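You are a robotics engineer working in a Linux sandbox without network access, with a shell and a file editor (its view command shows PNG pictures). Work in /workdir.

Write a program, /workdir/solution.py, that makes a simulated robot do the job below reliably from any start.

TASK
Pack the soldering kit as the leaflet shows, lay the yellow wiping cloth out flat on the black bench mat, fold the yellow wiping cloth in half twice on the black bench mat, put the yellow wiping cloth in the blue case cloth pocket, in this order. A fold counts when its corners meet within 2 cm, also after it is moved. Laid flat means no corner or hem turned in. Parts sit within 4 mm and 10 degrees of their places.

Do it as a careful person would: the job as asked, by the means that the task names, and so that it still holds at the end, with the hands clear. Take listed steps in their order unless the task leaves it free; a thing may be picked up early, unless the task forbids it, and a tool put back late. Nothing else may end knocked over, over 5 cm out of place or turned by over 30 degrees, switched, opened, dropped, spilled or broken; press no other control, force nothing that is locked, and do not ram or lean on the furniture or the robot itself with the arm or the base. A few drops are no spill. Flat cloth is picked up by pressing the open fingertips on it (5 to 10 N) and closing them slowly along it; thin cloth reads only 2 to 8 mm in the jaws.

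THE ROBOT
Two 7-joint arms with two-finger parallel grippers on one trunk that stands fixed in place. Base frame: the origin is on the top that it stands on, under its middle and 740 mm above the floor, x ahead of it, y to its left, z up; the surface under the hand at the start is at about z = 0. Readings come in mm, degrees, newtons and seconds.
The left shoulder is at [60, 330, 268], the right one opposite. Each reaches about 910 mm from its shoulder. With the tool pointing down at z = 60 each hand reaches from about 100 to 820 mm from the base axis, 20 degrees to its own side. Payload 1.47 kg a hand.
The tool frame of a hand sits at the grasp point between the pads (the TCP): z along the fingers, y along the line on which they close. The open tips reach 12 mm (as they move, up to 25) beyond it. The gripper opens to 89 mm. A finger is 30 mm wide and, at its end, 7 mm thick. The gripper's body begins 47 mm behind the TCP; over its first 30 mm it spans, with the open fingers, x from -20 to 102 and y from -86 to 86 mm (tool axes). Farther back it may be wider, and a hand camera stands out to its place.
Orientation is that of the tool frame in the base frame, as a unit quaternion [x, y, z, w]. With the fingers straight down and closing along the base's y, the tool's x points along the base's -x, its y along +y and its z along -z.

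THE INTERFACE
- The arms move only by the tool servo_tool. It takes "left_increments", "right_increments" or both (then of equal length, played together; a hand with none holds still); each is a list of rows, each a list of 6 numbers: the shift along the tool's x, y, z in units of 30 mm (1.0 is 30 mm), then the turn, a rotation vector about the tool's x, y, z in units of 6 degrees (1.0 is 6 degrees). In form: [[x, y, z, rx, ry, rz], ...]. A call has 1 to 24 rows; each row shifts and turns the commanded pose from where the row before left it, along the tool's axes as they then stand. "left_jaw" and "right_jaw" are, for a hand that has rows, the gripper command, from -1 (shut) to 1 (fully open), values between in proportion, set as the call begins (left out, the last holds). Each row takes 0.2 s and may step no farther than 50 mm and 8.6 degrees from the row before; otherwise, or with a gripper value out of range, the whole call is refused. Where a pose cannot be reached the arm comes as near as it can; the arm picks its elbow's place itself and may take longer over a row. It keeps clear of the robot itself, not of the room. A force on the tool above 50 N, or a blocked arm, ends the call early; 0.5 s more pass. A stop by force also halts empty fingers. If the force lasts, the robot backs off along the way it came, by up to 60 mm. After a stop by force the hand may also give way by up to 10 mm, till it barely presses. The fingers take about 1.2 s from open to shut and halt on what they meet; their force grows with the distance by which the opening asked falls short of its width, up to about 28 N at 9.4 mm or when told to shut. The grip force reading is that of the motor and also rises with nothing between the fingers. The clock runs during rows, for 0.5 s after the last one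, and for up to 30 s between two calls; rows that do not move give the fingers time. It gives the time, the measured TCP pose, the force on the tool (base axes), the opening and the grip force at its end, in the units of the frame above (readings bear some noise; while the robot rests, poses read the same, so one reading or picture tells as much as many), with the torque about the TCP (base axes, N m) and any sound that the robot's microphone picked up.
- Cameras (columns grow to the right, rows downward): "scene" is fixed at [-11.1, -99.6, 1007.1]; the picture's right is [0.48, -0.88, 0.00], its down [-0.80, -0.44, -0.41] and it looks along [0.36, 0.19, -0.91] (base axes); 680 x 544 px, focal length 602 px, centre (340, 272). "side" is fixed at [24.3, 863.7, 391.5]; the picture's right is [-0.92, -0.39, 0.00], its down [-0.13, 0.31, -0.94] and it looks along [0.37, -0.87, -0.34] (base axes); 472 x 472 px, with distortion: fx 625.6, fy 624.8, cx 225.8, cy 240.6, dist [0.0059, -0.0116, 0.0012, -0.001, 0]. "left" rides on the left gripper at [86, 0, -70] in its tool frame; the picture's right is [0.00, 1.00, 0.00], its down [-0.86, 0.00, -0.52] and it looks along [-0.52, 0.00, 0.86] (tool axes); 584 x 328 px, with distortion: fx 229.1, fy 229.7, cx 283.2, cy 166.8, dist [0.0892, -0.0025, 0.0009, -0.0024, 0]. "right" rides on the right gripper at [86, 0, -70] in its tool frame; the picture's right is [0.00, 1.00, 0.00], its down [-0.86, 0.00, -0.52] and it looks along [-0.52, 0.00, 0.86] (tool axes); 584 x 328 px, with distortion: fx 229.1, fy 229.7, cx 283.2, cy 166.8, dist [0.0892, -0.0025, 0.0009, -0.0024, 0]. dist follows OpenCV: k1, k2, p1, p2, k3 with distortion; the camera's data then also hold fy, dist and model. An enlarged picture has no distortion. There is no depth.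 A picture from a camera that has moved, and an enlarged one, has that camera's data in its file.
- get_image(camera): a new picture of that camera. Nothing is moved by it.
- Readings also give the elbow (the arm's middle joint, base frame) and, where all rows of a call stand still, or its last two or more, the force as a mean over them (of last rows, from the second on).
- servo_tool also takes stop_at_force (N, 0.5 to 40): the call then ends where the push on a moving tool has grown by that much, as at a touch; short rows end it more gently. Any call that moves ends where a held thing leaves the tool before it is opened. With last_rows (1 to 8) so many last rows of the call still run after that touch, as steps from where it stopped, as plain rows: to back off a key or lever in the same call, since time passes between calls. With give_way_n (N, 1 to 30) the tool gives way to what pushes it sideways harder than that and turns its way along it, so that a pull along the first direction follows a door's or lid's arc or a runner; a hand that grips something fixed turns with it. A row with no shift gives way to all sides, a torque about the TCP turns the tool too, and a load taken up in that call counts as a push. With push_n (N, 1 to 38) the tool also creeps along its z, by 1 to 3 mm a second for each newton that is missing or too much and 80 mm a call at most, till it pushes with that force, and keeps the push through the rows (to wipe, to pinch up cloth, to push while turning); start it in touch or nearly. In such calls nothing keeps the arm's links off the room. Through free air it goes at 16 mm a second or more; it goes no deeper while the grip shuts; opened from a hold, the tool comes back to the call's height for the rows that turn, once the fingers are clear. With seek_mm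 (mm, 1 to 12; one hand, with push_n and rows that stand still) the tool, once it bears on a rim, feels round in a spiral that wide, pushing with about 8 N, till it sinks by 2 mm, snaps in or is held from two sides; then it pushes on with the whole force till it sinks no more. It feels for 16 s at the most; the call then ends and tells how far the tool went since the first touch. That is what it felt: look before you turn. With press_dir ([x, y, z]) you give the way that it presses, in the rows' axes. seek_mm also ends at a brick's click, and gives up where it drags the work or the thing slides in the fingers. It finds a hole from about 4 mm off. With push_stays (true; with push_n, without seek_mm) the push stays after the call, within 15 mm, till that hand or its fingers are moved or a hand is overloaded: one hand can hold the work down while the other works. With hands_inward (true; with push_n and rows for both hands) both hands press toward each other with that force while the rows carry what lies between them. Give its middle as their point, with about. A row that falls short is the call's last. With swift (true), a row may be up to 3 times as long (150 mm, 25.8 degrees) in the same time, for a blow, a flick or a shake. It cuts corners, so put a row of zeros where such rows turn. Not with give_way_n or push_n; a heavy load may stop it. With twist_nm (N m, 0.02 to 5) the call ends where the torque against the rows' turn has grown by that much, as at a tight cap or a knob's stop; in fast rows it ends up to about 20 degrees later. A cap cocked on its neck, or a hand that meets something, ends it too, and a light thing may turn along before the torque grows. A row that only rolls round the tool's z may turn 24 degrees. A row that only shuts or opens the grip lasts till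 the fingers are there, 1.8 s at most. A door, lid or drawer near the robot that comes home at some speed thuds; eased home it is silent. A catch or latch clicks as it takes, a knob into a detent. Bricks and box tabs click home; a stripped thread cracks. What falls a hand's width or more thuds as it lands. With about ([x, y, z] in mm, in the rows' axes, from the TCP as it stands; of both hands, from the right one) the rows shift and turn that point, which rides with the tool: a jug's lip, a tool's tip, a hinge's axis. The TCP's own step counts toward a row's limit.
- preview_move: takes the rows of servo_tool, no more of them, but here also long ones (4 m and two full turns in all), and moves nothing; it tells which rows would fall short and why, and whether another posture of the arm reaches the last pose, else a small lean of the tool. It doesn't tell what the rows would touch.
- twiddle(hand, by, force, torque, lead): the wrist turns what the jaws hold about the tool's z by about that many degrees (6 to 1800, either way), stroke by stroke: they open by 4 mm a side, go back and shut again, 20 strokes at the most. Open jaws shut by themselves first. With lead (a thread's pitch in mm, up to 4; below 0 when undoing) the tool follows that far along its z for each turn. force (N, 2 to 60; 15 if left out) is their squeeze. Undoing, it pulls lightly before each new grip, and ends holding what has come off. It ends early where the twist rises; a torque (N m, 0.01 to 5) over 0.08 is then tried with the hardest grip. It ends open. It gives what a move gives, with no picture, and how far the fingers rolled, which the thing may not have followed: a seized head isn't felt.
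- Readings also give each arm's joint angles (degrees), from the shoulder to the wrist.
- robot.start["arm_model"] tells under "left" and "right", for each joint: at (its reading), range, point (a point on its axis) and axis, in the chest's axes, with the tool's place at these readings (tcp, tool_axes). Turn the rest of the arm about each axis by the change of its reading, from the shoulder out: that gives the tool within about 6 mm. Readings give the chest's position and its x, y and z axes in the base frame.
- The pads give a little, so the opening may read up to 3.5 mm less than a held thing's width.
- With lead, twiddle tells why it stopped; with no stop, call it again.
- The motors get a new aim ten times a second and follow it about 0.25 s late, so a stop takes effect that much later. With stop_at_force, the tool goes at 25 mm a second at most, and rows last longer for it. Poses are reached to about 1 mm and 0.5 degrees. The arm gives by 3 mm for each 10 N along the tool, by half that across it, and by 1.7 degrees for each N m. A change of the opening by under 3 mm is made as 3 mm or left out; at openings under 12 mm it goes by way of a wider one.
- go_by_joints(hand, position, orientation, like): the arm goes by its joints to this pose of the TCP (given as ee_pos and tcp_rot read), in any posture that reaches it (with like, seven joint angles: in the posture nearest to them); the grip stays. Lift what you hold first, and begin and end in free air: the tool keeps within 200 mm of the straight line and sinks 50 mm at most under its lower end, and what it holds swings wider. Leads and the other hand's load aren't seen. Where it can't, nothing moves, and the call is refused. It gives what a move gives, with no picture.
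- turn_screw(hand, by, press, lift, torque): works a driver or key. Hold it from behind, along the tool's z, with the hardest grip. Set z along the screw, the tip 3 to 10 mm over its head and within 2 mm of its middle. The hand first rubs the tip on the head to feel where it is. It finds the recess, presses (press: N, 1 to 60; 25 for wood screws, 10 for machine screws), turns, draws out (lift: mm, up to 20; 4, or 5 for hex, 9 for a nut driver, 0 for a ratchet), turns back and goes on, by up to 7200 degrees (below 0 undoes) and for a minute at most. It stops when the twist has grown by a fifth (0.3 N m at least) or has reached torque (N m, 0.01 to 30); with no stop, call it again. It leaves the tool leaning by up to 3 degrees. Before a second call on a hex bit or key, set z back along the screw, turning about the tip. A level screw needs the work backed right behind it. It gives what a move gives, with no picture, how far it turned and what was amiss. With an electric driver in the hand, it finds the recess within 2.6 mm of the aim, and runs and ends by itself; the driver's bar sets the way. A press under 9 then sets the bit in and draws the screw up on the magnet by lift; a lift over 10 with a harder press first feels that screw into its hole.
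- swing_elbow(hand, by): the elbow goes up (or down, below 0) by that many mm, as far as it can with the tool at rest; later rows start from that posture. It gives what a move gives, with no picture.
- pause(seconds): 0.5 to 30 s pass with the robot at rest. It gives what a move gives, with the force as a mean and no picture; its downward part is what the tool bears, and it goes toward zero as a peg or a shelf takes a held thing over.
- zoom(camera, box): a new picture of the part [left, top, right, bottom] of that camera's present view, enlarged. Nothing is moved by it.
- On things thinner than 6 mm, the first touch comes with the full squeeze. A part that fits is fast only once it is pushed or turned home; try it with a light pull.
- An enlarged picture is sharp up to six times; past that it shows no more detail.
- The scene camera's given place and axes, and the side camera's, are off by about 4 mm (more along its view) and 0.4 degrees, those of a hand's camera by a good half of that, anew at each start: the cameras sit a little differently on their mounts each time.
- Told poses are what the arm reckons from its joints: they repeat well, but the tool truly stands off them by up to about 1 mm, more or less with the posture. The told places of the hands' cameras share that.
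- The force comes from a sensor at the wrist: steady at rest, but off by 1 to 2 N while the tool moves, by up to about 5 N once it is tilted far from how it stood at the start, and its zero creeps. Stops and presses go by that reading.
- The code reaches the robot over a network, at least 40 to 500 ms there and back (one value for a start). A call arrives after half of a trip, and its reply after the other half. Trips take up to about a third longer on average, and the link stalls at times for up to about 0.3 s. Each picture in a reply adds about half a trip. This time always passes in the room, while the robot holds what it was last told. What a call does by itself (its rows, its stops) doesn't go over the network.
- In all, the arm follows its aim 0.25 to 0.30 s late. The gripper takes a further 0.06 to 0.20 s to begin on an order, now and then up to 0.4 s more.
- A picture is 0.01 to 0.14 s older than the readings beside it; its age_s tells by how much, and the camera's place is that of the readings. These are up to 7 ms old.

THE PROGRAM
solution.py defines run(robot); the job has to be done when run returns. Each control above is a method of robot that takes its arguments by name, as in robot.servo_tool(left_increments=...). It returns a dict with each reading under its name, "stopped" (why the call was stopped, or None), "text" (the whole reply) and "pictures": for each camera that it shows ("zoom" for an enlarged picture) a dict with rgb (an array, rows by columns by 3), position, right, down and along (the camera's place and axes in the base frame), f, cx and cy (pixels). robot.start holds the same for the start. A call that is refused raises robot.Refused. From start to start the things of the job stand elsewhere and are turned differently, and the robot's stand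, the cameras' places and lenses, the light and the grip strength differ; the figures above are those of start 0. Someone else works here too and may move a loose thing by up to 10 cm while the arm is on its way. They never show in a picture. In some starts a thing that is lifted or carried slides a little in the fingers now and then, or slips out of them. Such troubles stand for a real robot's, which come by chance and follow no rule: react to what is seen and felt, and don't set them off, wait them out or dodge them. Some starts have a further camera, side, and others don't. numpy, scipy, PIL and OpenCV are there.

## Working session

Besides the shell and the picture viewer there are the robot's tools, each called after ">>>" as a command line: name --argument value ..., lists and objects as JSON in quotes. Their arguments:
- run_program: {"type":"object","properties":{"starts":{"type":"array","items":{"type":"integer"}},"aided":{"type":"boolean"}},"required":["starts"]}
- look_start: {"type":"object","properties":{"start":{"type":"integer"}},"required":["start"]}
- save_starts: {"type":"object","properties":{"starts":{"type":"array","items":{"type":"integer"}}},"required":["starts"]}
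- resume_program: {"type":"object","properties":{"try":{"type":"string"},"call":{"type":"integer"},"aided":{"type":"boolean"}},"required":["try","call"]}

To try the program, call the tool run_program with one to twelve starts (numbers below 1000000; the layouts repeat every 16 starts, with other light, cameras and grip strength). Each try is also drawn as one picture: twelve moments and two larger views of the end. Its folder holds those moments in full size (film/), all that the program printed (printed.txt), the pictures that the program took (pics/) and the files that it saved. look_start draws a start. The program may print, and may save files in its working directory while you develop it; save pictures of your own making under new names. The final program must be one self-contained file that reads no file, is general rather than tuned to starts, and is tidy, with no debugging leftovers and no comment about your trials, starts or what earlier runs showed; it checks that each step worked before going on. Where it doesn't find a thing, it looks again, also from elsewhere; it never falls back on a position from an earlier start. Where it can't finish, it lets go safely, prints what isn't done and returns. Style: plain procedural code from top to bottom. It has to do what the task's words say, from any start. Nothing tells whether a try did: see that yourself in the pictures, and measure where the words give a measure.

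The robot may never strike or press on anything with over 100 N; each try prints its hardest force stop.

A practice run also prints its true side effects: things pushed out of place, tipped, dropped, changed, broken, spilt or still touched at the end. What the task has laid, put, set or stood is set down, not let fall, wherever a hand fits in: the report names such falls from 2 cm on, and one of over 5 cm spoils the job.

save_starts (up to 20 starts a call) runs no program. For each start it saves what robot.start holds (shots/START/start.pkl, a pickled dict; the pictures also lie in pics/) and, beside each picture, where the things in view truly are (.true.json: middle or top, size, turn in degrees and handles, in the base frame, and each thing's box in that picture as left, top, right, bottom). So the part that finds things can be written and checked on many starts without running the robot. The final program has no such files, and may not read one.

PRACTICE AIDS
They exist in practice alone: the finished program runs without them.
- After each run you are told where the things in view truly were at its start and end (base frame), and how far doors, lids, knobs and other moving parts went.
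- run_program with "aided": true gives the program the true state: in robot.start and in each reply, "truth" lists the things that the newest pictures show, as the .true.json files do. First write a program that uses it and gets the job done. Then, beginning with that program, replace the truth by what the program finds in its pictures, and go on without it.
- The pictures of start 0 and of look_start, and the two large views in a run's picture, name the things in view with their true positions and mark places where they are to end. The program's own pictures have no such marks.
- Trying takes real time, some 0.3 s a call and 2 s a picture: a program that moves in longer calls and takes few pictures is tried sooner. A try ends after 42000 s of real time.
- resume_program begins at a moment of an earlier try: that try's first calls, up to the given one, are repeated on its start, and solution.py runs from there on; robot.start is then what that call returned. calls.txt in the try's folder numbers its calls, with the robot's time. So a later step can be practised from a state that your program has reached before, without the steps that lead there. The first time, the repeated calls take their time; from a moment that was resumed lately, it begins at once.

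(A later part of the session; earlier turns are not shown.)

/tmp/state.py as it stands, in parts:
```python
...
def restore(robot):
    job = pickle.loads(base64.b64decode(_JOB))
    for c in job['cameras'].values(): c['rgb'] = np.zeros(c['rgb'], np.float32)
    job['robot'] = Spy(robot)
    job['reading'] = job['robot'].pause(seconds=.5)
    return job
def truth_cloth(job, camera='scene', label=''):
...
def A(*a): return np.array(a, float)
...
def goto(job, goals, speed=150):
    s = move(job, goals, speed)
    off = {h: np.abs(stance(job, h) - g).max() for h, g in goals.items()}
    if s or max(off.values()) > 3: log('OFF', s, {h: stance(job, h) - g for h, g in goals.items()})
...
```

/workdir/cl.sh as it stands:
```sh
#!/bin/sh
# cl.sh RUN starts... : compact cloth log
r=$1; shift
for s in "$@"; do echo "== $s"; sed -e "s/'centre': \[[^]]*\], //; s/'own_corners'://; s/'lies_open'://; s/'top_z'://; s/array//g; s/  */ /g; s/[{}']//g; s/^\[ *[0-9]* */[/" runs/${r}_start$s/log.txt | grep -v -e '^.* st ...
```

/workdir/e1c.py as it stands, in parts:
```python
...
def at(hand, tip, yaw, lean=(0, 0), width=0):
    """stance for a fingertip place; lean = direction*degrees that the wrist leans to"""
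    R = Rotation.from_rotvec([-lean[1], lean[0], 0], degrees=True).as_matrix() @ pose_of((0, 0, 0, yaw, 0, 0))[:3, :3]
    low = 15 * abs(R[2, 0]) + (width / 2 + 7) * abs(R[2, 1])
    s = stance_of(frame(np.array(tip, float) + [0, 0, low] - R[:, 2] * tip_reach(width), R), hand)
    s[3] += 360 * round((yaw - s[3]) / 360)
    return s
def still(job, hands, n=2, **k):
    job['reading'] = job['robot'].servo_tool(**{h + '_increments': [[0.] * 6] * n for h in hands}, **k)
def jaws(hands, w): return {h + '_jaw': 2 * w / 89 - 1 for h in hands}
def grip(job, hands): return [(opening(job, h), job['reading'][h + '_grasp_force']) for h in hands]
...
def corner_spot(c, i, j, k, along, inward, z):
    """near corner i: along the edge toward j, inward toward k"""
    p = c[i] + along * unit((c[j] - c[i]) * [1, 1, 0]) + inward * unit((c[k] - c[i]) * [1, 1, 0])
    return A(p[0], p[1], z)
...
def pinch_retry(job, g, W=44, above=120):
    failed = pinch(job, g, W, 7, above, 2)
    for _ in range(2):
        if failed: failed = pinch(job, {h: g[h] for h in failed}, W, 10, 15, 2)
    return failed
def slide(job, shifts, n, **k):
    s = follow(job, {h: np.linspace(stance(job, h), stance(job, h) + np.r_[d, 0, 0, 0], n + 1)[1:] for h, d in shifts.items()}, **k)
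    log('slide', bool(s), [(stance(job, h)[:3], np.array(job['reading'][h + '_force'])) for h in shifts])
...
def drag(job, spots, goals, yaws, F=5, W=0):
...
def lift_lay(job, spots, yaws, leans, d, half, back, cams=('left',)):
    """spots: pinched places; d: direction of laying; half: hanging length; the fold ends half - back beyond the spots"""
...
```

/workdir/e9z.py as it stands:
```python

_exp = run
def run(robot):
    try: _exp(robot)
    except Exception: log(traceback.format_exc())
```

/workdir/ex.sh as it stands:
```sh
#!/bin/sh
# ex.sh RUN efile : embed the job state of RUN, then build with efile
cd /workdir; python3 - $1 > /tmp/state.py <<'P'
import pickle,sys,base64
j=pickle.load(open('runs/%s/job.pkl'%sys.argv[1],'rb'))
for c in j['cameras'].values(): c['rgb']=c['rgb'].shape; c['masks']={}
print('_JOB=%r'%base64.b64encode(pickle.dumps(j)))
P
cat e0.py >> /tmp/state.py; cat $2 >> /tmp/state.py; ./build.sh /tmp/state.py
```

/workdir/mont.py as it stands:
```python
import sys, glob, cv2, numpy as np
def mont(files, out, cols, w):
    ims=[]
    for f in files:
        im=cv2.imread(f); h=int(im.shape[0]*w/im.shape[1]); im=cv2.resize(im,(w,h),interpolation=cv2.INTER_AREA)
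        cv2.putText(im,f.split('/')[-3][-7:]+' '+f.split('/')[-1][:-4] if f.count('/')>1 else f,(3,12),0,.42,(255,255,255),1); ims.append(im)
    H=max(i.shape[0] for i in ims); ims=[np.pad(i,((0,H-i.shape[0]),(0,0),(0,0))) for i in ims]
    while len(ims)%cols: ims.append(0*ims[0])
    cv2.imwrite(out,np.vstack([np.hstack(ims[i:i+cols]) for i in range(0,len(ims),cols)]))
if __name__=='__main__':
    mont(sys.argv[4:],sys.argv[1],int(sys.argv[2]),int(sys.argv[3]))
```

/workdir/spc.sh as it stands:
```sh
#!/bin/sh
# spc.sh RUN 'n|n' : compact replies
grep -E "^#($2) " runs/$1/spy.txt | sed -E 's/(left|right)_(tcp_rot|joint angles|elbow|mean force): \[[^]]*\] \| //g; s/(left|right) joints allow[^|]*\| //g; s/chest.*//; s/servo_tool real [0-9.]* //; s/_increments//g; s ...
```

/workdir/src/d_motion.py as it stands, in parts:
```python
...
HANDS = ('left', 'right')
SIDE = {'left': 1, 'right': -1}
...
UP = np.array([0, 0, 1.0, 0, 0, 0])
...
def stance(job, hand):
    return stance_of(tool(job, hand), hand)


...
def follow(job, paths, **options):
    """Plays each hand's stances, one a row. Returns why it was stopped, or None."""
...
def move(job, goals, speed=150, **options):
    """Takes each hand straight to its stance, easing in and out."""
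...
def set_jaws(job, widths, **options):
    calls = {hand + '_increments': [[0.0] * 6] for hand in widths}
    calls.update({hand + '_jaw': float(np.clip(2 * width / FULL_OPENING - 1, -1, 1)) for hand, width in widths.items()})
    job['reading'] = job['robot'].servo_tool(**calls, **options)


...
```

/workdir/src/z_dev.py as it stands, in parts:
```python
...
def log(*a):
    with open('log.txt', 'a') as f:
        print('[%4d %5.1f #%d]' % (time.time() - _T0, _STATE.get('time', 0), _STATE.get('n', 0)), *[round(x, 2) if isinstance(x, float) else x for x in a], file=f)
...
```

View /workdir/v/m.png

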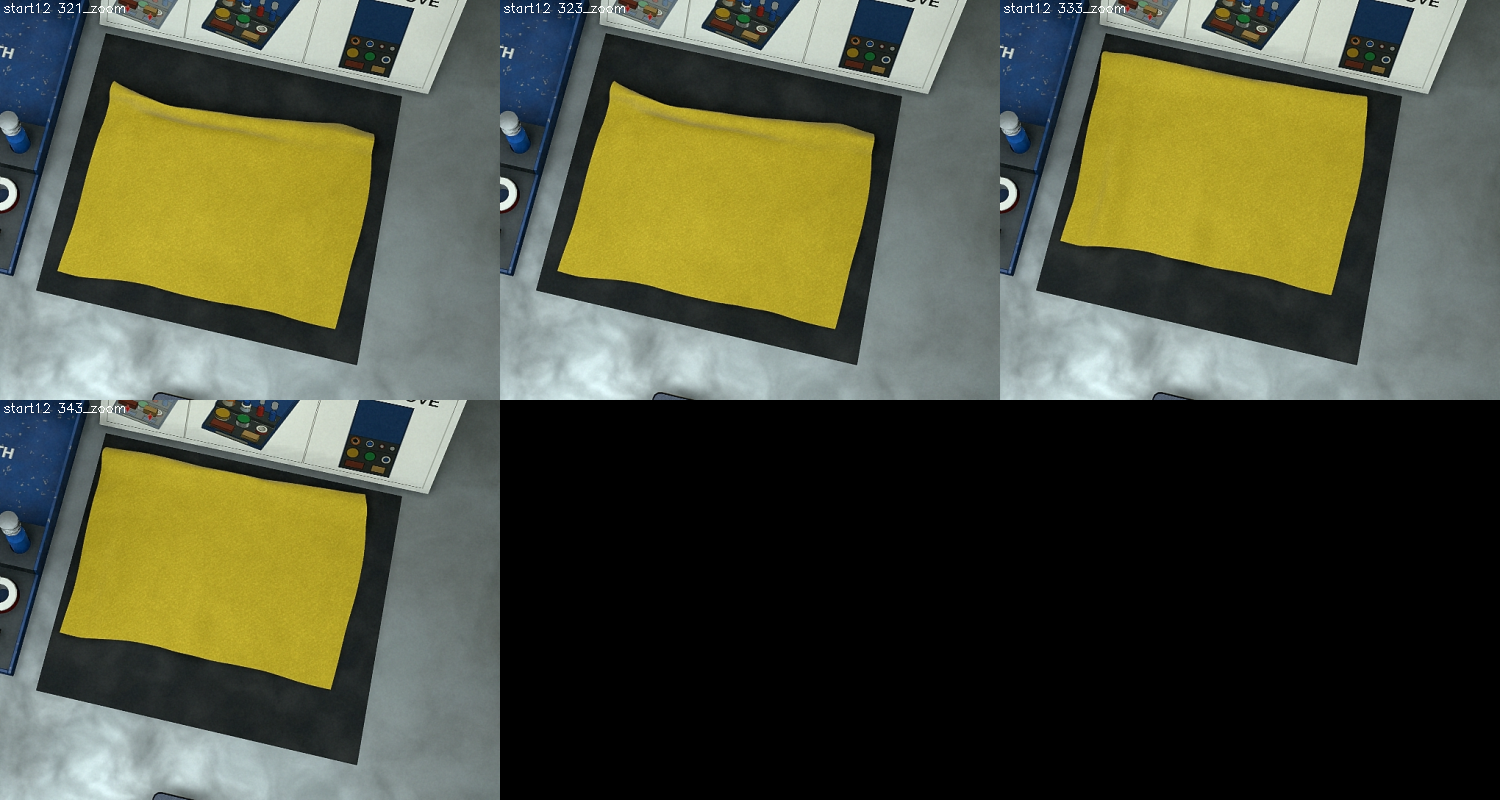

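```bash
cd /workdir
cat >> e1c.py <<'P'
def line_path(job, ways, counts, **k):
    first = {h: stance(job, h) for h in ways[0]}
    ways = [first] + ways
    s = follow(job, {h: np.vstack([np.linspace(a[h], b[h], n + 1)[1:] for a, b, n in zip(ways, ways[1:], counts)]) for h in first}, **k)
    off = {h: stance(job, h) - ways[-1][h] for h in first}
    if s or max(np.abs(o).max() for o in off.values()) > 4: log('OFF', s, off)
def lay_flat(job, c, tail=40):
    m = job['mat'][:3, 3]; W = 44
    g = {'right': at('right', corner_spot(c, 2, 3, 1, 18, W / 2 + tail, 5), -90, width=W), 'left': at('left', corner_spot(c, 3, 2, 0, 18, W / 2 + tail, 6), 90, width=W)}
    half = np.linalg.norm((g['left'] - g['right'])[:2]) / 2 - 3
    y0 = (g['left'][1] + g['right'][1]) / 2
    goto(job, {h: s + 170 * UP for h, s in g.items()}, 240)
    if pinch_retry(job, g, W, 60): return
    def both(x, z, y=m[1], lean=0): return {h: at(h, (x, y + SIDE[h] * half, z), 90 * SIDE[h], (lean, 0)) for h in HANDS}
    goto(job, both(370, 110, y0))
    goto(job, both(270, 225, (y0 + m[1]) / 2))
    goto(job, both(160, 225, lean=20))
    line_path(job, [both(160, 195, lean=20), both(310, 50), both(325, 48), both(295, 12)], (2, 12, 2, 5))
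    truth_cloth(job, 'left', 'laid')
    slide(job, {h: A(-16, 0, 0) for h in HANDS}, 2, **jaws(HANDS, 36))
    slide(job, {h: A(-22, 0, 4) for h in HANDS}, 2)
    goto(job, {h: stance(job, h) + 100 * UP for h in HANDS})
    c = truth_cloth(job, 'left', 'released')
    spots = {'left': corner_spot(c, 3, 2, 0, 16, 10, 6), 'right': corner_spot(c, 2, 3, 1, 16, 10, 6)}
    drag(job, spots, {h: A(452, m[1] + SIDE[h] * 154, 0) for h in HANDS}, {'left': 90, 'right': -90})
def clear(job):
    goto(job, {'left': A(420, 300, 260, 0, 0, 0), 'right': A(260, -330, 260, 0, 0, 0)}, 240)
def is_flat(c): return min(c[2][0] - c[1][0], c[3][0] - c[0][0]) > 260
P
cat > /tmp/x.py <<'P'
def run(robot):
    job = restore(robot); robot = job['robot']
    m = job['mat'][:3, 3]
    c = truth_cloth(job, label='c')
    spots = {'left': corner_spot(c, 0, 1, 3, 18, 14, 7), 'right': corner_spot(c, 1, 0, 2, 18, 14, 7)}
    goto(job, {'left': A(300, 200, 200, 90, 0, 0), 'right': A(300, -200, 200, -90, 0, 0)}, 240)
    drag(job, spots, {h: A(175, m[1] + SIDE[h] * 150, 0) for h in HANDS}, {'left': 90, 'right': -90})
    c = truth_cloth(job, 'left', 'pulled back')
    if not is_flat(c):
        c[2:, 0] = np.minimum(c[2:, 0], c[:2, 0].mean() + 255)
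        lay_flat(job, c, 30)
    clear(job)
    c = truth_cloth(job, label='flat')
    if not is_flat(c): return
    spots = {'left': (c[2] + c[3]) / 2 + A(-17, 0, 3), 'right': (c[0] + c[1]) / 2 + A(17, 0, 3)}
    yaws = {h: 0 for h in HANDS}; leans = {h: A(0, 0) for h in HANDS}
    if pinch_retry(job, {h: at(h, spots[h], 0, width=44) for h in HANDS}, 44, 120): return
    lift_lay(job, spots, yaws, leans, A(0, 1, 0), 150, 85)
    clear(job)
    c = truth_cloth(job, label='fold 1')
P
cat e1c.py /tmp/x.py e9z.py > /tmp/e8.py; ./ex.sh 011_start12 /tmp/e8.py
```

```text
(no output)
```

>>> resume_program --try "025_start12" --call 297 --aided true

```text
start 12: the program ran to its end; ended at 546 s after 36 calls; force stops 1, the hardest at 50 N; side effects: none; picture: runs/026_start12/film.png
truly, at the start (base frame, mm): orange gas can middle [455.0, -57.0, 55.0], turned 147.0 degrees; heat gel bottle middle [426.0, 22.0, 40.0], turned 18.0 degrees; red fitting brush middle [281.0, 63.0, 13.0], turned -71.0 degrees; blue fitting brush middle [280.0, 0.0, 13.0], turned -90.0 degrees; small flux tin middle [353.0, -80.0, 18.0], turned 10.0 degrees; green solder reel middle [382.0, 130.0, 23.0], turned -97.0 degrees; red tape spool middle [153.0, -70.0, 14.0], turned 13.0 degrees; brown abrasive block middle [244.0, -71.0, 15.0], turned 41.0 degrees; small olive box middle [214.0, 135.0, 16.0], turned -163.0 degrees; yellow wiping cloth middle [309.0, -221.0, 6.0], its own corners [[175.0, -148.0, 3.0], [168.0, -327.0, 1.0], [441.0, -354.0, 1.0], [446.0, -119.0, 4.0]], 64% lying open; black bench mat top [322.0, 0.0, 2.0], turned 90.0 degrees; blue case cloth pocket top [431.0, 330.0, 4.0], turned 90.0 degrees; yellow pipe tail middle [363.0, -386.0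, 49.0], turned 90.0 degrees; blue pipe tail middle [311.0, -386.0, 49.0], turned 90.0 degrees; soldering kit leaflet middle [595.0, -10.0, 133.0], turned -90.0 degrees; red pipe tail middle [259.0, -386.0, 49.0], turned 90.0 degrees
truly, at the end (base frame, mm): orange gas can middle [314.0, 404.0, 57.0], turned 148.0 degrees; heat gel bottle middle [316.0, 343.0, 42.0], turned 17.0 degrees; red fitting brush middle [315.0, 292.0, 64.0], turned 179.0 degrees; blue fitting brush middle [315.0, 247.0, 64.0], turned 167.0 degrees; small flux tin middle [252.0, 400.0, 20.0], turned 11.0 degrees; green solder reel middle [252.0, 326.0, 25.0], turned -97.0 degrees; red tape spool middle [252.0, 257.0, 16.0], turned 15.0 degrees; brown abrasive block middle [195.0, 379.0, 17.0], turned 90.0 degrees; small olive box middle [196.0, 274.0, 18.0], turned -90.0 degrees; yellow wiping cloth middle [348.0, 41.0, 5.0], its own corners [[271.0, 219.0, 2.0], [205.0, -97.0, 3.0], [316.0, -123.0, 4.0], [403.0, 165.0, 3.0]], 68% lying open; black bench mat top [322.0, 0.0, 2.0], turned 90.0 degrees; blue case cloth pocket top [431.0, 330.0, 4.0], turned 90.0 degrees; red pipe tail middle [259.0, -386.0, 49.0], turned 90.0 degrees; blue pipe tail middle [311.0, -386.0, 49.0], turned 90.0 degrees; green pipe tail middle [207.0, -386.0, 49.0], turned 90.0 degrees; yellow pipe tail middle [363.0, -386.0, 49.0], turned 90.0 degrees
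```

```bash
cd /workdir; ./cl.sh 026 12; P=runs/026_start12/pics; grep -E "zoom|image" runs/026_start12/calls.txt | tail -9 | cut -c1-60 | paste - - - -;  python3 mont.py v/m.png 3 500 $(ls $P/*.png | tail -9)
```

```text
== 12
[475.1 #2] c  17.0, [[227, 180, 5], [233, -145, 3], [454, -147, 8], [457, 161, 3]], 0.86
[489.1 #8] slide False [(([178.6, 147.8, 27.7]), ([5. , 2. , 5.8])), (([ 176.6, -144. , 28.2]), ([0.8, 0.3, 0.8]))]
[491.9 #10] pulled back  21.0, [[163, 168, 5], [167, -165, 3], [445, -162, 3], [422, 145, 21]], 1.0
[512.2 #19] pinch (44, 7, 2) 6.0 [[(2.8, 6.2), (2.5, 6.0)], [(7.5, 0.1), (6.8, 0.1)], [(2.5, 17.0), (2.5, 19.5)]] [(2.5, 16.9), (2.5, 20.1)] False
[523.6 #24] laid  30.0, [[166, 185, 5], [154, -149, 3], [287, -160, 4], [307, 152, 3]], 0.58
[525.2 #25] slide False [(([278.8, 136.7, 36.6]), ([1. , 1.1, 0.8])), (([ 279.9, -134.9, 35.6]), ([ 0.4, -0.3, 0.6]))]
[526.4 #26] slide False [(([257.6, 136.5, 40.7]), ([0.9, 1.1, 0.2])), (([ 257.9, -134.8, 40.5]), ([ 0.7, -0.5, 0. ]))]
[528.4 #28] released  22.0, [[166, 185, 5], [154, -149, 3], [287, -160, 3], [307, 152, 3]], 0.57
[539.8 #33] slide False [(([450.4, 153.3, 27.6]), ([-2.6, 0.5, 5.1])), (([ 452.7, -152.9, 26.3]), ([-2.4, -0.4, 4. ]))]
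[545.8 #36] flat  25.0, [[271, 219, 2], [205, -97, 3], [316, -123, 4], [403, 165, 3]], 0.68
277 433.5 s zoom	279 435.1 s zoom	288 454.8 s zoom	297 473.7 s zoom
299 475.6 s zoom	307 492.2 s get_image	321 523.9 s get_image	325 528.6 s get_image
333 546.0 s zoom			
```

View /workdir/v/m.png

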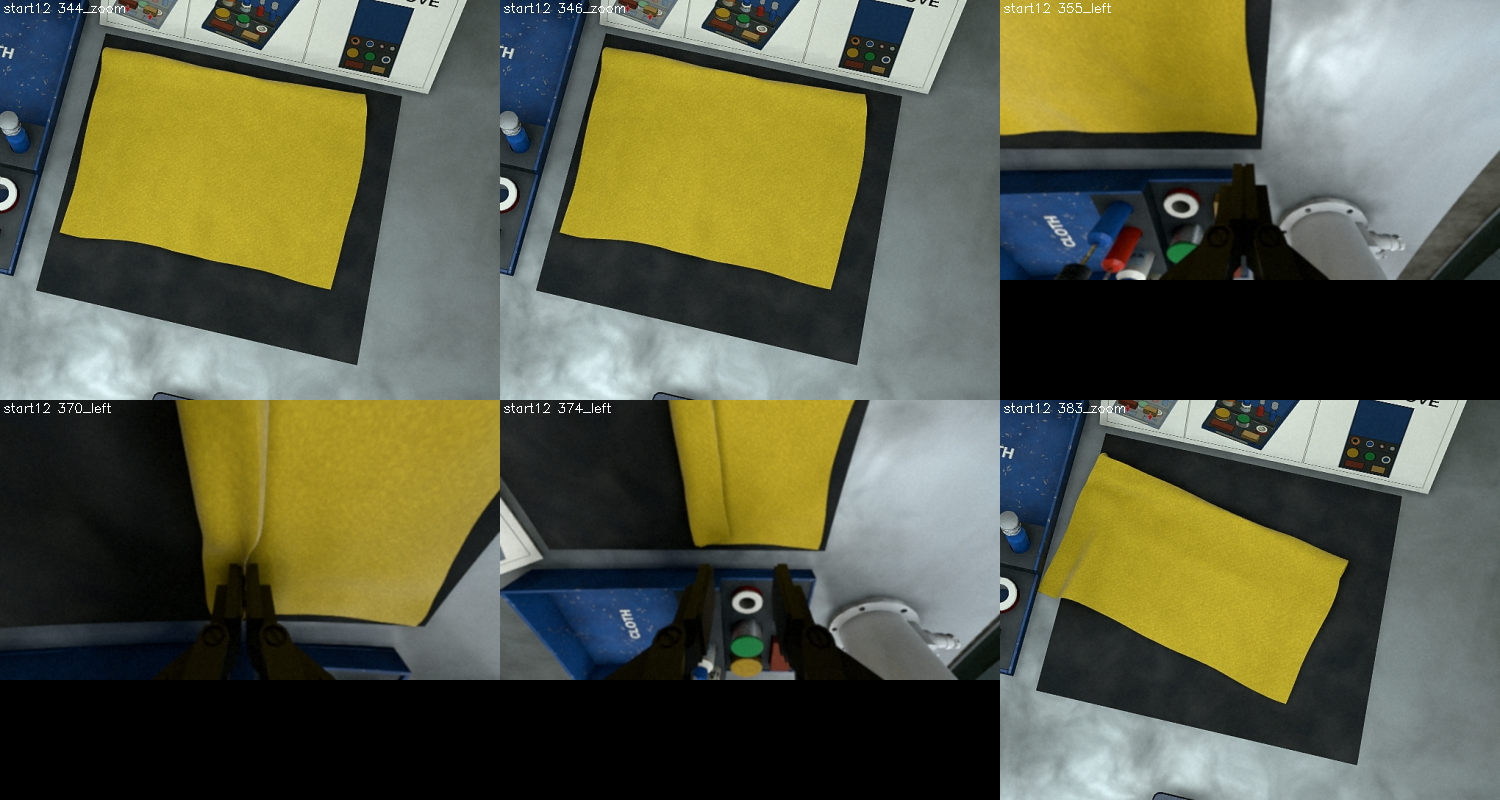

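```bash
cd /workdir
cat > /tmp/x.py <<'P'
def run(robot):
    job = restore(robot); robot = job['robot']
    m = job['mat'][:3, 3]
    c = truth_cloth(job, 'left', 'c')
    spots = {'left': corner_spot(c, 0, 1, 3, 18, 20, 7), 'right': corner_spot(c, 1, 0, 2, 18, 20, 7)}
    drag(job, spots, {h: spots[h] + A(-18, 3 * SIDE[h], 0) for h in HANDS}, {'left': 90, 'right': -90})
    clear(job)
    c = truth_cloth(job, label='flat')
    spots = {'left': (c[2] + c[3]) / 2 + A(-17, 0, 3), 'right': (c[0] + c[1]) / 2 + A(17, 0, 3)}
    yaws = {h: 0 for h in HANDS}; leans = {h: A(0, 0) for h in HANDS}
    if pinch_retry(job, {h: at(h, spots[h], 0, width=44) for h in HANDS}, 44, 120): return
    spots = {h: p + A(33 - 2 * SIDE[h], 0, 0) for h, p in spots.items()}
    lift_lay(job, spots, yaws, leans, A(0, 1, 0), 150, 85)
    clear(job)
    c = truth_cloth(job, label='fold 1')
    x, y = c[:, 0].mean(), c[:, 1].max()
    spots = {'left': A(x, y + 135, 12), 'right': A(x, y + 17, 9)}
    yaws = {'left': 270, 'right': -270}; leans = {'left': A(0, 2), 'right': A(0, -2)}
    goto(job, {'left': A(330, 330, 280, 270, 0, 0), 'right': A(330, -330, 280, -270, 0, 0)}, 240)
    if pinch_retry(job, {h: at(h, spots[h], yaws[h], leans[h], width=44) for h in HANDS}, 44, 120): return
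    lift_lay(job, spots, yaws, leans, A(1, 0, 0), 118, 68)
    goto(job, {'left': A(400, 380, 280, 270, 0, 0), 'right': A(300, -380, 280, -270, 0, 0)}, 240)
    c = truth_cloth(job, label='fold 2')
P
cat e1c.py /tmp/x.py e9z.py > /tmp/e8.py; ./ex.sh 011_start12 /tmp/e8.py
```

```text
(no output)
```

>>> resume_program --try "026_start12" --call 307 --aided true

```text
start 12: the program ran to its end; ended at 594 s after 50 calls; force stops 2, the hardest at 50 N; side effects: none; picture: runs/027_start12/film.png
truly, at the start (base frame, mm): orange gas can middle [455.0, -57.0, 55.0], turned 147.0 degrees; heat gel bottle middle [426.0, 22.0, 40.0], turned 18.0 degrees; red fitting brush middle [281.0, 63.0, 13.0], turned -71.0 degrees; blue fitting brush middle [280.0, 0.0, 13.0], turned -90.0 degrees; small flux tin middle [353.0, -80.0, 18.0], turned 10.0 degrees; green solder reel middle [382.0, 130.0, 23.0], turned -97.0 degrees; red tape spool middle [153.0, -70.0, 14.0], turned 13.0 degrees; brown abrasive block middle [244.0, -71.0, 15.0], turned 41.0 degrees; small olive box middle [214.0, 135.0, 16.0], turned -163.0 degrees; yellow wiping cloth middle [309.0, -221.0, 6.0], its own corners [[175.0, -148.0, 3.0], [168.0, -327.0, 1.0], [441.0, -354.0, 1.0], [446.0, -119.0, 4.0]], 64% lying open; black bench mat top [322.0, 0.0, 2.0], turned 90.0 degrees; blue case cloth pocket top [431.0, 330.0, 4.0], turned 90.0 degrees; yellow pipe tail middle [363.0, -386.0, 49.0], turned 90.0 degrees; blue pipe tail middle [311.0, -386.0, 49.0], turned 90.0 degrees; soldering kit leaflet middle [595.0, -10.0, 133.0], turned -90.0 degrees; red pipe tail middle [259.0, -386.0, 49.0], turned 90.0 degrees
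truly, at the end (base frame, mm): orange gas can middle [314.0, 404.0, 57.0], turned 148.0 degrees; heat gel bottle middle [316.0, 343.0, 42.0], turned 17.0 degrees; red fitting brush middle [315.0, 292.0, 64.0], turned 179.0 degrees; blue fitting brush middle [315.0, 247.0, 64.0], turned 167.0 degrees; small flux tin middle [252.0, 400.0, 20.0], turned 11.0 degrees; green solder reel middle [252.0, 326.0, 25.0], turned -97.0 degrees; red tape spool middle [252.0, 257.0, 16.0], turned 15.0 degrees; brown abrasive block middle [195.0, 379.0, 17.0], turned 90.0 degrees; small olive box middle [196.0, 274.0, 18.0], turned -90.0 degrees; yellow wiping cloth middle [305.0, -8.0, 16.0], its own corners [[202.0, -67.0, 4.0], [252.0, -91.0, 3.0], [315.0, -74.0, 3.0], [320.0, -37.0, 3.0]], 25% lying open; black bench mat top [322.0, 0.0, 2.0], turned 90.0 degrees; blue case cloth pocket top [431.0, 330.0, 4.0], turned 90.0 degrees; blue pipe tail middle [311.0, -386.0, 49.0], turned 90.0 degrees; red pipe tail middle [259.0, -386.0, 49.0], turned 90.0 degrees; yellow pipe tail middle [363.0, -386.0, 49.0], turned 90.0 degrees; green pipe tail middle [207.0, -386.0, 49.0], turned 90.0 degrees
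```

```bash
cd /workdir; ./cl.sh 027 12; P=runs/027_start12/pics; grep -E "zoom|image" runs/027_start12/calls.txt | tail -9 | cut -c1-60 | paste - - - -;  python3 mont.py v/m.png 3 500 $(ls $P/*.png | tail -9)
```

```text
== 12
[493.6 #2] c  21.0, [[163, 168, 5], [167, -165, 3], [445, -162, 3], [422, 145, 21]], 1.0
[501.0 #7] slide False [(([167. , 149.3, 27.7]), ([4. , 0.3, 4.7])), (([ 171. , -143.6, 30.1]), ([ 0.2, -0.3, 0.2]))]
[503.0 #8] OFF None left: ([-1.1, 1.5, -2.4, 0.2, -0.2, 0.3]), right: ([-1.9, -6. , -4.5, 0.2, -0.9, -0.1])
[507.1 #10] flat  16.0, [[149, 168, 4], [156, -163, 3], [435, -166, 3], [412, 147, 16]], 1.0
[528.0 #18] pinch (44, 7, 2) 6.0 [[(2.5, 5.6), (4.8, 4.3)], [(6.8, 0.0), (6.8, 0.0)], [(2.5, 19.3), (2.5, 21.0)]] [(2.5, 19.8), (2.5, 20.7)] False
[529.2 #20] raised  54.0, [[174, 136, 4], [184, -128, 3], [440, -142, 3], [434, 125, 16]], 0.83
[533.5 #23] hanging  171.0, [[176, -80, 6], [202, -105, 3], [453, -119, 18], [445, -65, 21]], 0.15
[538.8 #25] laid  29.0, [[172, -59, 3], [196, -95, 3], [457, -93, 4], [437, -75, 11]], 0.47
[540.5 #26] slide False [(([436.2, 65.6, 39.6]), ([0.9, 1.3, 0.2])), (([204.2, 77.8, 41.2]), ([ 0. , -0.2, 0.4]))]
[545.9 #29] fold 1  20.0, [[172, -58, 3], [194, -91, 3], [457, -93, 3], [437, -74, 11]], 0.49
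[575.8 #39] pinch (44, 7, 2) 6.0 [[(2.5, 2.4), (2.5, 8.4)], [(7.2, 0.0), (6.8, 0.0)], [(1.5, 17.9), (2.5, 20.6)]] [(1.5, 17.1), (2.5, 20.6)] False
[577.6 #41] raised  59.0, [[174, -52, 3], [214, -91, 3], [453, -76, 18], [446, -65, 7]], 0.44
[581.6 #44] hanging  143.0, [[174, -52, 3], [213, -87, 18], [298, -73, 4], [320, -37, 3]], 0.21
[586.7 #46] laid  40.0, [[201, -66, 4], [249, -89, 3], [315, -74, 3], [320, -37, 3]], 0.23
[588.5 #47] slide False [(([374.6, 78.8, 41.6]), ([0.7, 1.5, 0.2])), (([374. , -40.8, 40.9]), ([ 0.4, -0.6, 0.3]))]
[593.2 #50] fold 2  37.0, [[202, -67, 4], [252, -91, 3], [315, -74, 3], [320, -37, 3]], 0.25
317 507.4 s zoom	327 529.4 s zoom	330 533.8 s zoom	332 539.1 s get_image
336 546.1 s zoom	348 577.9 s zoom	351 581.8 s zoom	353 587.0 s get_image
357 593.5 s zoom			
```

View /workdir/v/m.png

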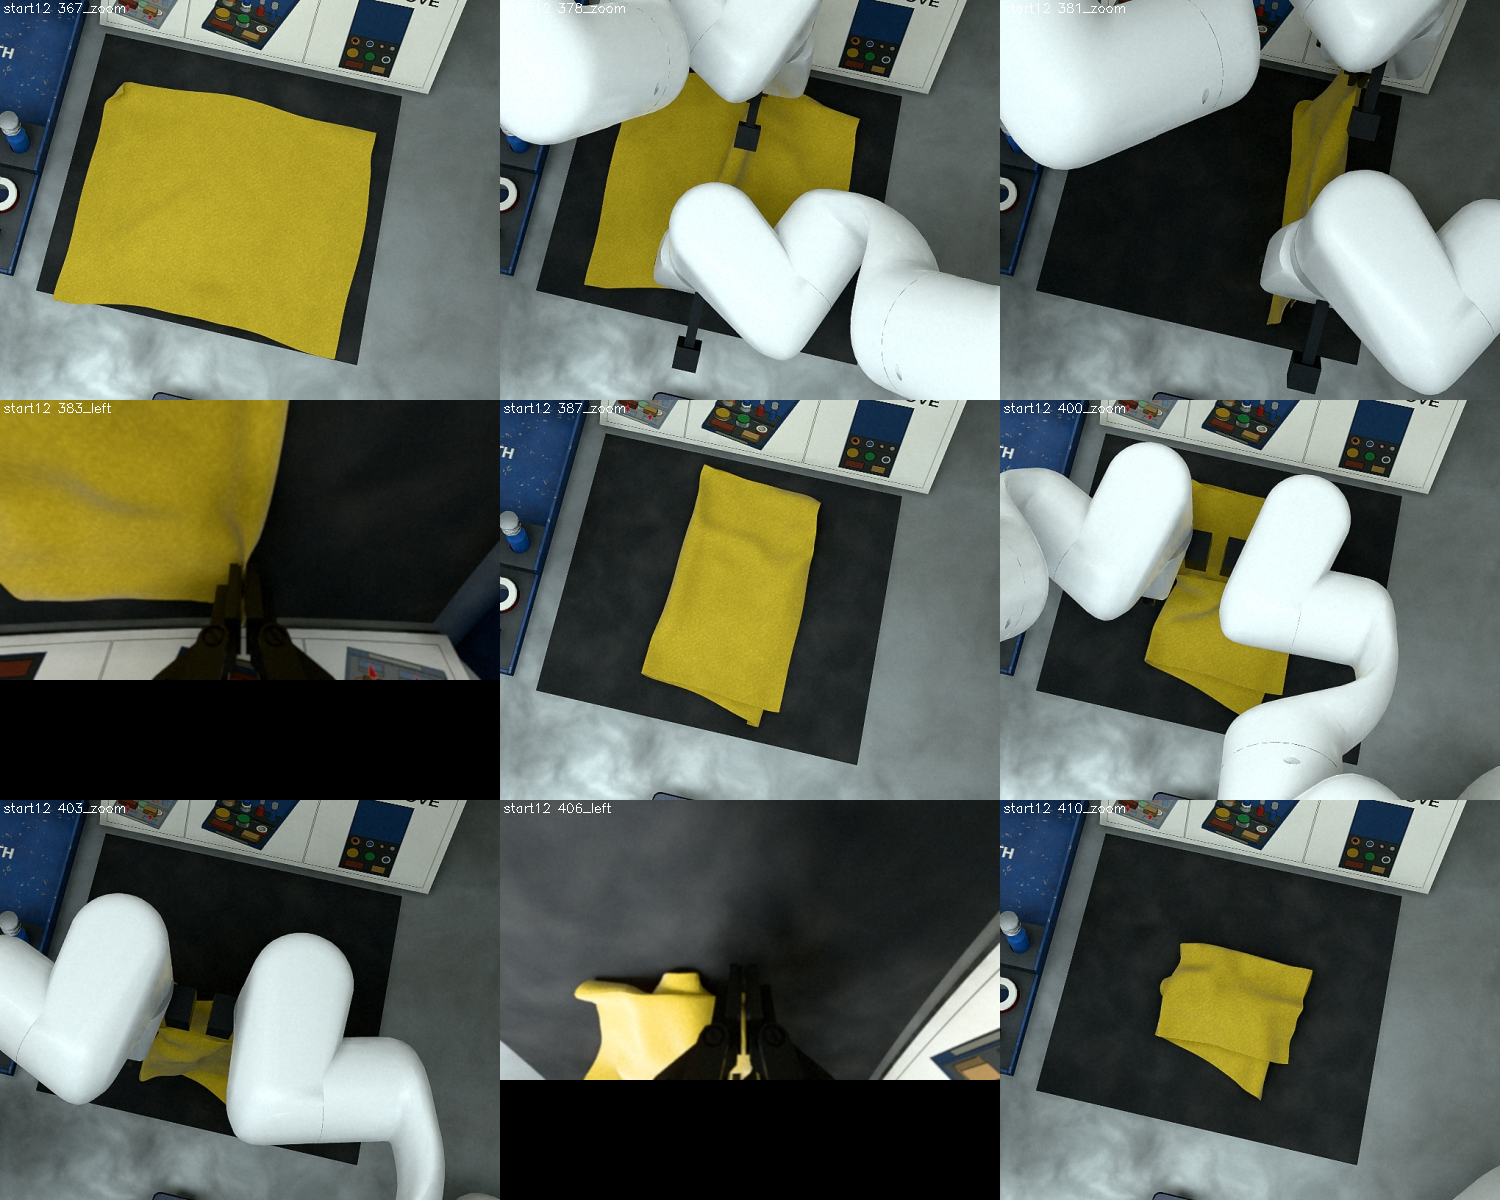

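```bash
cd /workdir; for r in 026 027; do grep -n "stopped" runs/${r}_start12/spy.txt | sed -E 's/(left|right)_(tcp_rot|elbow|joint angles|ft_torque|grasp_force): [^|]*\| //g; s/(left|right) joints allow[^|]*\| //g; s/chest position.*chest axes[^|]*//' | cut -c1-600; done; ./spc.sh 027_start12 '5|6|7|8'; ./spc.sh 026_start12 '6|7|8'
```

```text
7:#7 servo_tool real 17.2 sim 486.4 {'left_increments': 4, 'right_increments': 4, 'push_n': 5} time: 486.4 | left_ee_pos: [242.4, 159.8, 28.1] | left_force: [1.1, 1.4, 1.0] | left_mean force: [0.25, 2.08, 3.59] | left_opening: 0.0 | right_ee_pos: [246.7, -125.6, 27.7] | right_force: [2.3, 3.0, 5.3] | right_mean force: [-0.36, -1.04, 3.81] | right_opening: 0.0 | | stops so far: 1, the hardest at 50 N | stopped in row 4 (left hand): the force on the tool passed its limit at 50 N (the readings are from after the stop); the commanded pose is now the measured one
6:#6 servo_tool real 16.8 sim 499.4 {'left_increments': 4, 'right_increments': 4, 'push_n': 5} time: 499.4 | left_ee_pos: [183.1, 147.8, 27.9] | left_force: [0.9, 2.0, 2.2] | left_mean force: [0.41, 1.99, 2.85] | left_opening: 0.0 | right_ee_pos: [186.7, -147.4, 28.6] | right_force: [0.6, 0.2, 0.3] | right_mean force: [-0.29, -2.02, 4.77] | right_opening: 0.0 | | stops so far: 2, the hardest at 50 N | stopped in row 4 (right hand): the force on the tool passed its limit at 50 N (the readings are from after the stop); the commanded pose is now the measured one
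#5 sim 497.7 {'left': 5, 'right': 5} L[183.2, 148.1, 31.8] | Lforce: [0.6, 1.3, 0.3] | Ltq: [-0.19, 0.07, -0.02] | Lo: 0.0 | Lgf: 16.7 | R[186.4, -147.7, 31.3] | Rforce: [0.2, -0.1, -0.3] | Rtq: [0.01, 0.03, 0.02] | Ro: 0.0 | Rgf: 18.3 | 
#6 sim 499.4 {'left': 4, 'right': 4, 'push_n': 5} L[183.1, 147.8, 27.9] | Lforce: [0.9, 2.0, 2.2] | Ltq: [-0.19, 0.12, -0.03] | Lo: 0.0 | Lgf: 17.1 | R[186.7, -147.4, 28.6] | Rforce: [0.6, 0.2, 0.3] | Rtq: [0.01, 0.06, -0.01] | Ro: 0.0 | Rgf: 18.5 | 
#7 sim 501.0 {'left': 4, 'right': 4, 'push_n': 5} L[167.0, 149.3, 27.7] | Lforce: [4.0, 0.3, 4.7] | Ltq: [-0.2, 0.03, -0.04] | Lo: 0.0 | Lgf: 17.4 | R[171.0, -143.6, 30.1] | Rforce: [0.2, -0.3, 0.2] | Rtq: [0.05, 0.03, 0.03] | Ro: 0.0 | Rgf: 18.0 | 
#8 sim 503.0 {'left': 6, 'right': 6} L[165.9, 150.8, 125.3] | Lforce: [0.9, 1.5, 0.3] | Ltq: [-0.22, 0.11, -0.03] | Lo: 0.0 | Lgf: 17.4 | R[169.1, -149.6, 125.6] | Rforce: [0.0, -0.1, 0.1] | Rtq: [0.0, 0.02, 0.02] | Ro: 0.0 | Rgf: 18.1 | 
#6 sim 484.6 {'left': 5, 'right': 5} L[241.2, 161.0, 31.5] | Lforce: [1.1, 1.4, 0.5] | Ltq: [-0.2, 0.15, 0.0] | Lo: 0.0 | Lgf: 17.1 | R[246.3, -126.2, 31.2] | Rforce: [0.5, -0.5, 0.2] | Rtq: [0.07, 0.07, 0.03] | Ro: 0.0 | Rgf: 18.5 | 
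#7 sim 486.4 {'left': 4, 'right': 4, 'push_n': 5} L[242.4, 159.8, 28.1] | Lforce: [1.1, 1.4, 1.0] | Ltq: [-0.18, 0.16, -0.02] | Lo: 0.0 | Lgf: 17.4 | R[246.7, -125.6, 27.7] | Rforce: [2.3, 3.0, 5.3] | Rtq: [0.16, -0.5, 0.05] | Ro: 0.0 | Rgf: 18.0 | 
#8 sim 489.1 {'left': 10, 'right': 10, 'push_n': 5} L[178.6, 147.8, 27.7] | Lforce: [5.0, 2.0, 5.8] | Ltq: [-0.19, 0.04, -0.01] | Lo: 0.0 | Lgf: 17.4 | R[176.6, -144.0, 28.2] | Rforce: [0.8, 0.3, 0.8] | Rtq: [0.0, 0.01, 0.03] | Ro: 0.0 | Rgf: 18.1 | 
```

```bash
cd /workdir
cat > /tmp/x.py <<'P'
def trial(job, h, p, yaw, W, F, lean=(0, 0), steps=1, shift=(0, 0, 0)):
    g = {h: at(h, p, yaw, lean, width=W)}
    set_jaws(job, {h: W})
    goto(job, {h: g[h] + 50 * UP}, 220); goto(job, g)
    still(job, g, 3, push_n=F)
    f = (np.array(job['reading'][h + '_force']), np.array(job['reading'][h + '_ft_torque']) * 100)
    for w in np.linspace(W, 0, steps + 1)[1:]:
        if 0 < w < 14: continue
        still(job, g, 2 if w == 0 else 1, push_n=F, **jaws(g, w))
    o = grip(job, g)
    move(job, {h: stance(job, h) + 25 * UP}, 80)
    log('trial', p, yaw, W, F, lean, steps, f, o, grip(job, g))
    truth_cloth(job, h, ' up')
    goto(job, {h: at(h, p + A(0, 0, 6), yaw, lean)}, 80)
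    set_jaws(job, {h: 16})
    still(job, g, 2, push_n=6)
    still(job, g, 2, push_n=6, **jaws(g, W))
    goto(job, {h: stance(job, h) + 50 * UP})
def run(robot):
    job = restore(robot); robot = job['robot']
    goto(job, {'right': A(320, -40, 150, -90, 0, 0), 'left': A(400, 400, 260, 0, 0, 0)}, 240)
    trial(job, 'right', A(315, -35, 9), -90, 88, 8)
    trial(job, 'right', A(400, -35, 9), -90, 56, 22)
    trial(job, 'right', A(240, -30, 9), -90, 64, 8, steps=10)
    goto(job, {'right': A(320, -200, 200, -45, 0, 0)}, 240)
    c = truth_cloth(job, label='now')
    drag(job, {'right': A(420, -50, 9)}, {'right': A(420, -85, 9)}, {'right': 0}, 6)
    c = truth_cloth(job, 'right', 'dragged')
P
cat e1c.py /tmp/x.py e9z.py > /tmp/e8.py; ./ex.sh 011_start12 /tmp/e8.py
```

```text
(no output)
```

>>> resume_program --try "027_start12" --call 336 --aided true

```text
start 12: the program ran to its end; ended at 634 s after 54 calls; force stops 1, the hardest at 50 N; side effects: none; picture: runs/028_start12/film.png
truly, at the start (base frame, mm): orange gas can middle [455.0, -57.0, 55.0], turned 147.0 degrees; heat gel bottle middle [426.0, 22.0, 40.0], turned 18.0 degrees; red fitting brush middle [281.0, 63.0, 13.0], turned -71.0 degrees; blue fitting brush middle [280.0, 0.0, 13.0], turned -90.0 degrees; small flux tin middle [353.0, -80.0, 18.0], turned 10.0 degrees; green solder reel middle [382.0, 130.0, 23.0], turned -97.0 degrees; red tape spool middle [153.0, -70.0, 14.0], turned 13.0 degrees; brown abrasive block middle [244.0, -71.0, 15.0], turned 41.0 degrees; small olive box middle [214.0, 135.0, 16.0], turned -163.0 degrees; yellow wiping cloth middle [309.0, -221.0, 6.0], its own corners [[175.0, -148.0, 3.0], [168.0, -327.0, 1.0], [441.0, -354.0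, 1.0], [446.0, -119.0, 4.0]], 64% lying open; black bench mat top [322.0, 0.0, 2.0], turned 90.0 degrees; blue case cloth pocket top [431.0, 330.0, 4.0], turned 90.0 degrees; yellow pipe tail middle [363.0, -386.0, 49.0], turned 90.0 degrees; blue pipe tail middle [311.0, -386.0, 49.0], turned 90.0 degrees; soldering kit leaflet middle [595.0, -10.0, 133.0], turned -90.0 degrees; red pipe tail middle [259.0, -386.0, 49.0], turned 90.0 degrees
truly, at the end (base frame, mm): orange gas can middle [314.0, 404.0, 57.0], turned 148.0 degrees; heat gel bottle middle [316.0, 343.0, 42.0], turned 17.0 degrees; red fitting brush middle [315.0, 292.0, 64.0], turned 179.0 degrees; blue fitting brush middle [315.0, 247.0, 64.0], turned 167.0 degrees; small flux tin middle [252.0, 400.0, 20.0], turned 11.0 degrees; green solder reel middle [252.0, 326.0, 25.0], turned -97.0 degrees; red tape spool middle [252.0, 257.0, 16.0], turned 15.0 degrees; brown abrasive block middle [195.0, 379.0, 17.0], turned 90.0 degrees; small olive box middle [196.0, 274.0, 18.0], turned -90.0 degrees; yellow wiping cloth middle [328.0, -28.0, 8.0], its own corners [[175.0, -67.0, 3.0], [206.0, -98.0, 3.0], [412.0, -129.0, 3.0], [438.0, -84.0, 9.0]], 46% lying open; black bench mat top [322.0, 0.0, 2.0], turned 90.0 degrees; blue case cloth pocket top [431.0, 330.0, 4.0], turned 90.0 degrees; soldering kit leaflet middle [595.0, -10.0, 133.0], turned -90.0 degrees; blue soldering case middle [345.0, 330.0, 19.0], turned -90.0 degrees; yellow pipe tail middle [363.0, -386.0, 49.0], turned 90.0 degrees; blue pipe tail middle [311.0, -386.0, 49.0], turned 90.0 degrees
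```

```bash
cd /workdir; ./cl.sh 028 12; P=runs/028_start12/pics; python3 mont.py v/m.png 3 500 $(ls $P/*.png | tail -6)
```

```text
== 12
[564.4 #8] trial [315. -35. 9.] -90 88 8 (0, 0) 1 (([-1.8, -4. , 11. ]), ([ 5., 21., 3.])) [(4.8, 3.0)] [(4.5, 3.5)]
[564.4 #9] up  46.0, [[173, -57, 3], [229, -74, 12], [420, -99, 11], [437, -74, 12]], 0.41
[582.1 #20] trial [400. -35. 9.] -90 56 22 (0, 0) 1 (([-4.7, -7.4, 23.2]), ([-9., 64., 10.])) [(10.5, 24.1)] [(8.5, 23.8)]
[582.1 #21] up  44.0, [[174, -56, 3], [228, -95, 4], [417, -94, 32], [447, -65, 8]], 0.43
[610.8 #39] trial [240. -30. 9.] -90 64 8 (0, 0) 10 (([-1.1, -4.2, 9.9]), ([ 4., 15., 6.])) [(2.5, 8.4)] [(2.5, 8.2)]
[610.8 #40] up  51.0, [[177, -69, 4], [208, -84, 30], [419, -101, 13], [446, -69, 12]], 0.45
[621.2 #47] now  32.0, [[175, -68, 5], [207, -97, 4], [419, -101, 13], [446, -69, 12]], 0.46
[632.0 #52] slide False [(([421.3, -81.5, 29.7]), ([-0.2, 3.6, 6.1]))]
[634.0 #53] OFF None right: ([-0.8, -3.8, -3.6, -0.3, 0.3, -0.6])
[634.0 #54] dragged  33.0, [[175, -67, 3], [206, -98, 3], [412, -129, 3], [438, -84, 9]], 0.46
```

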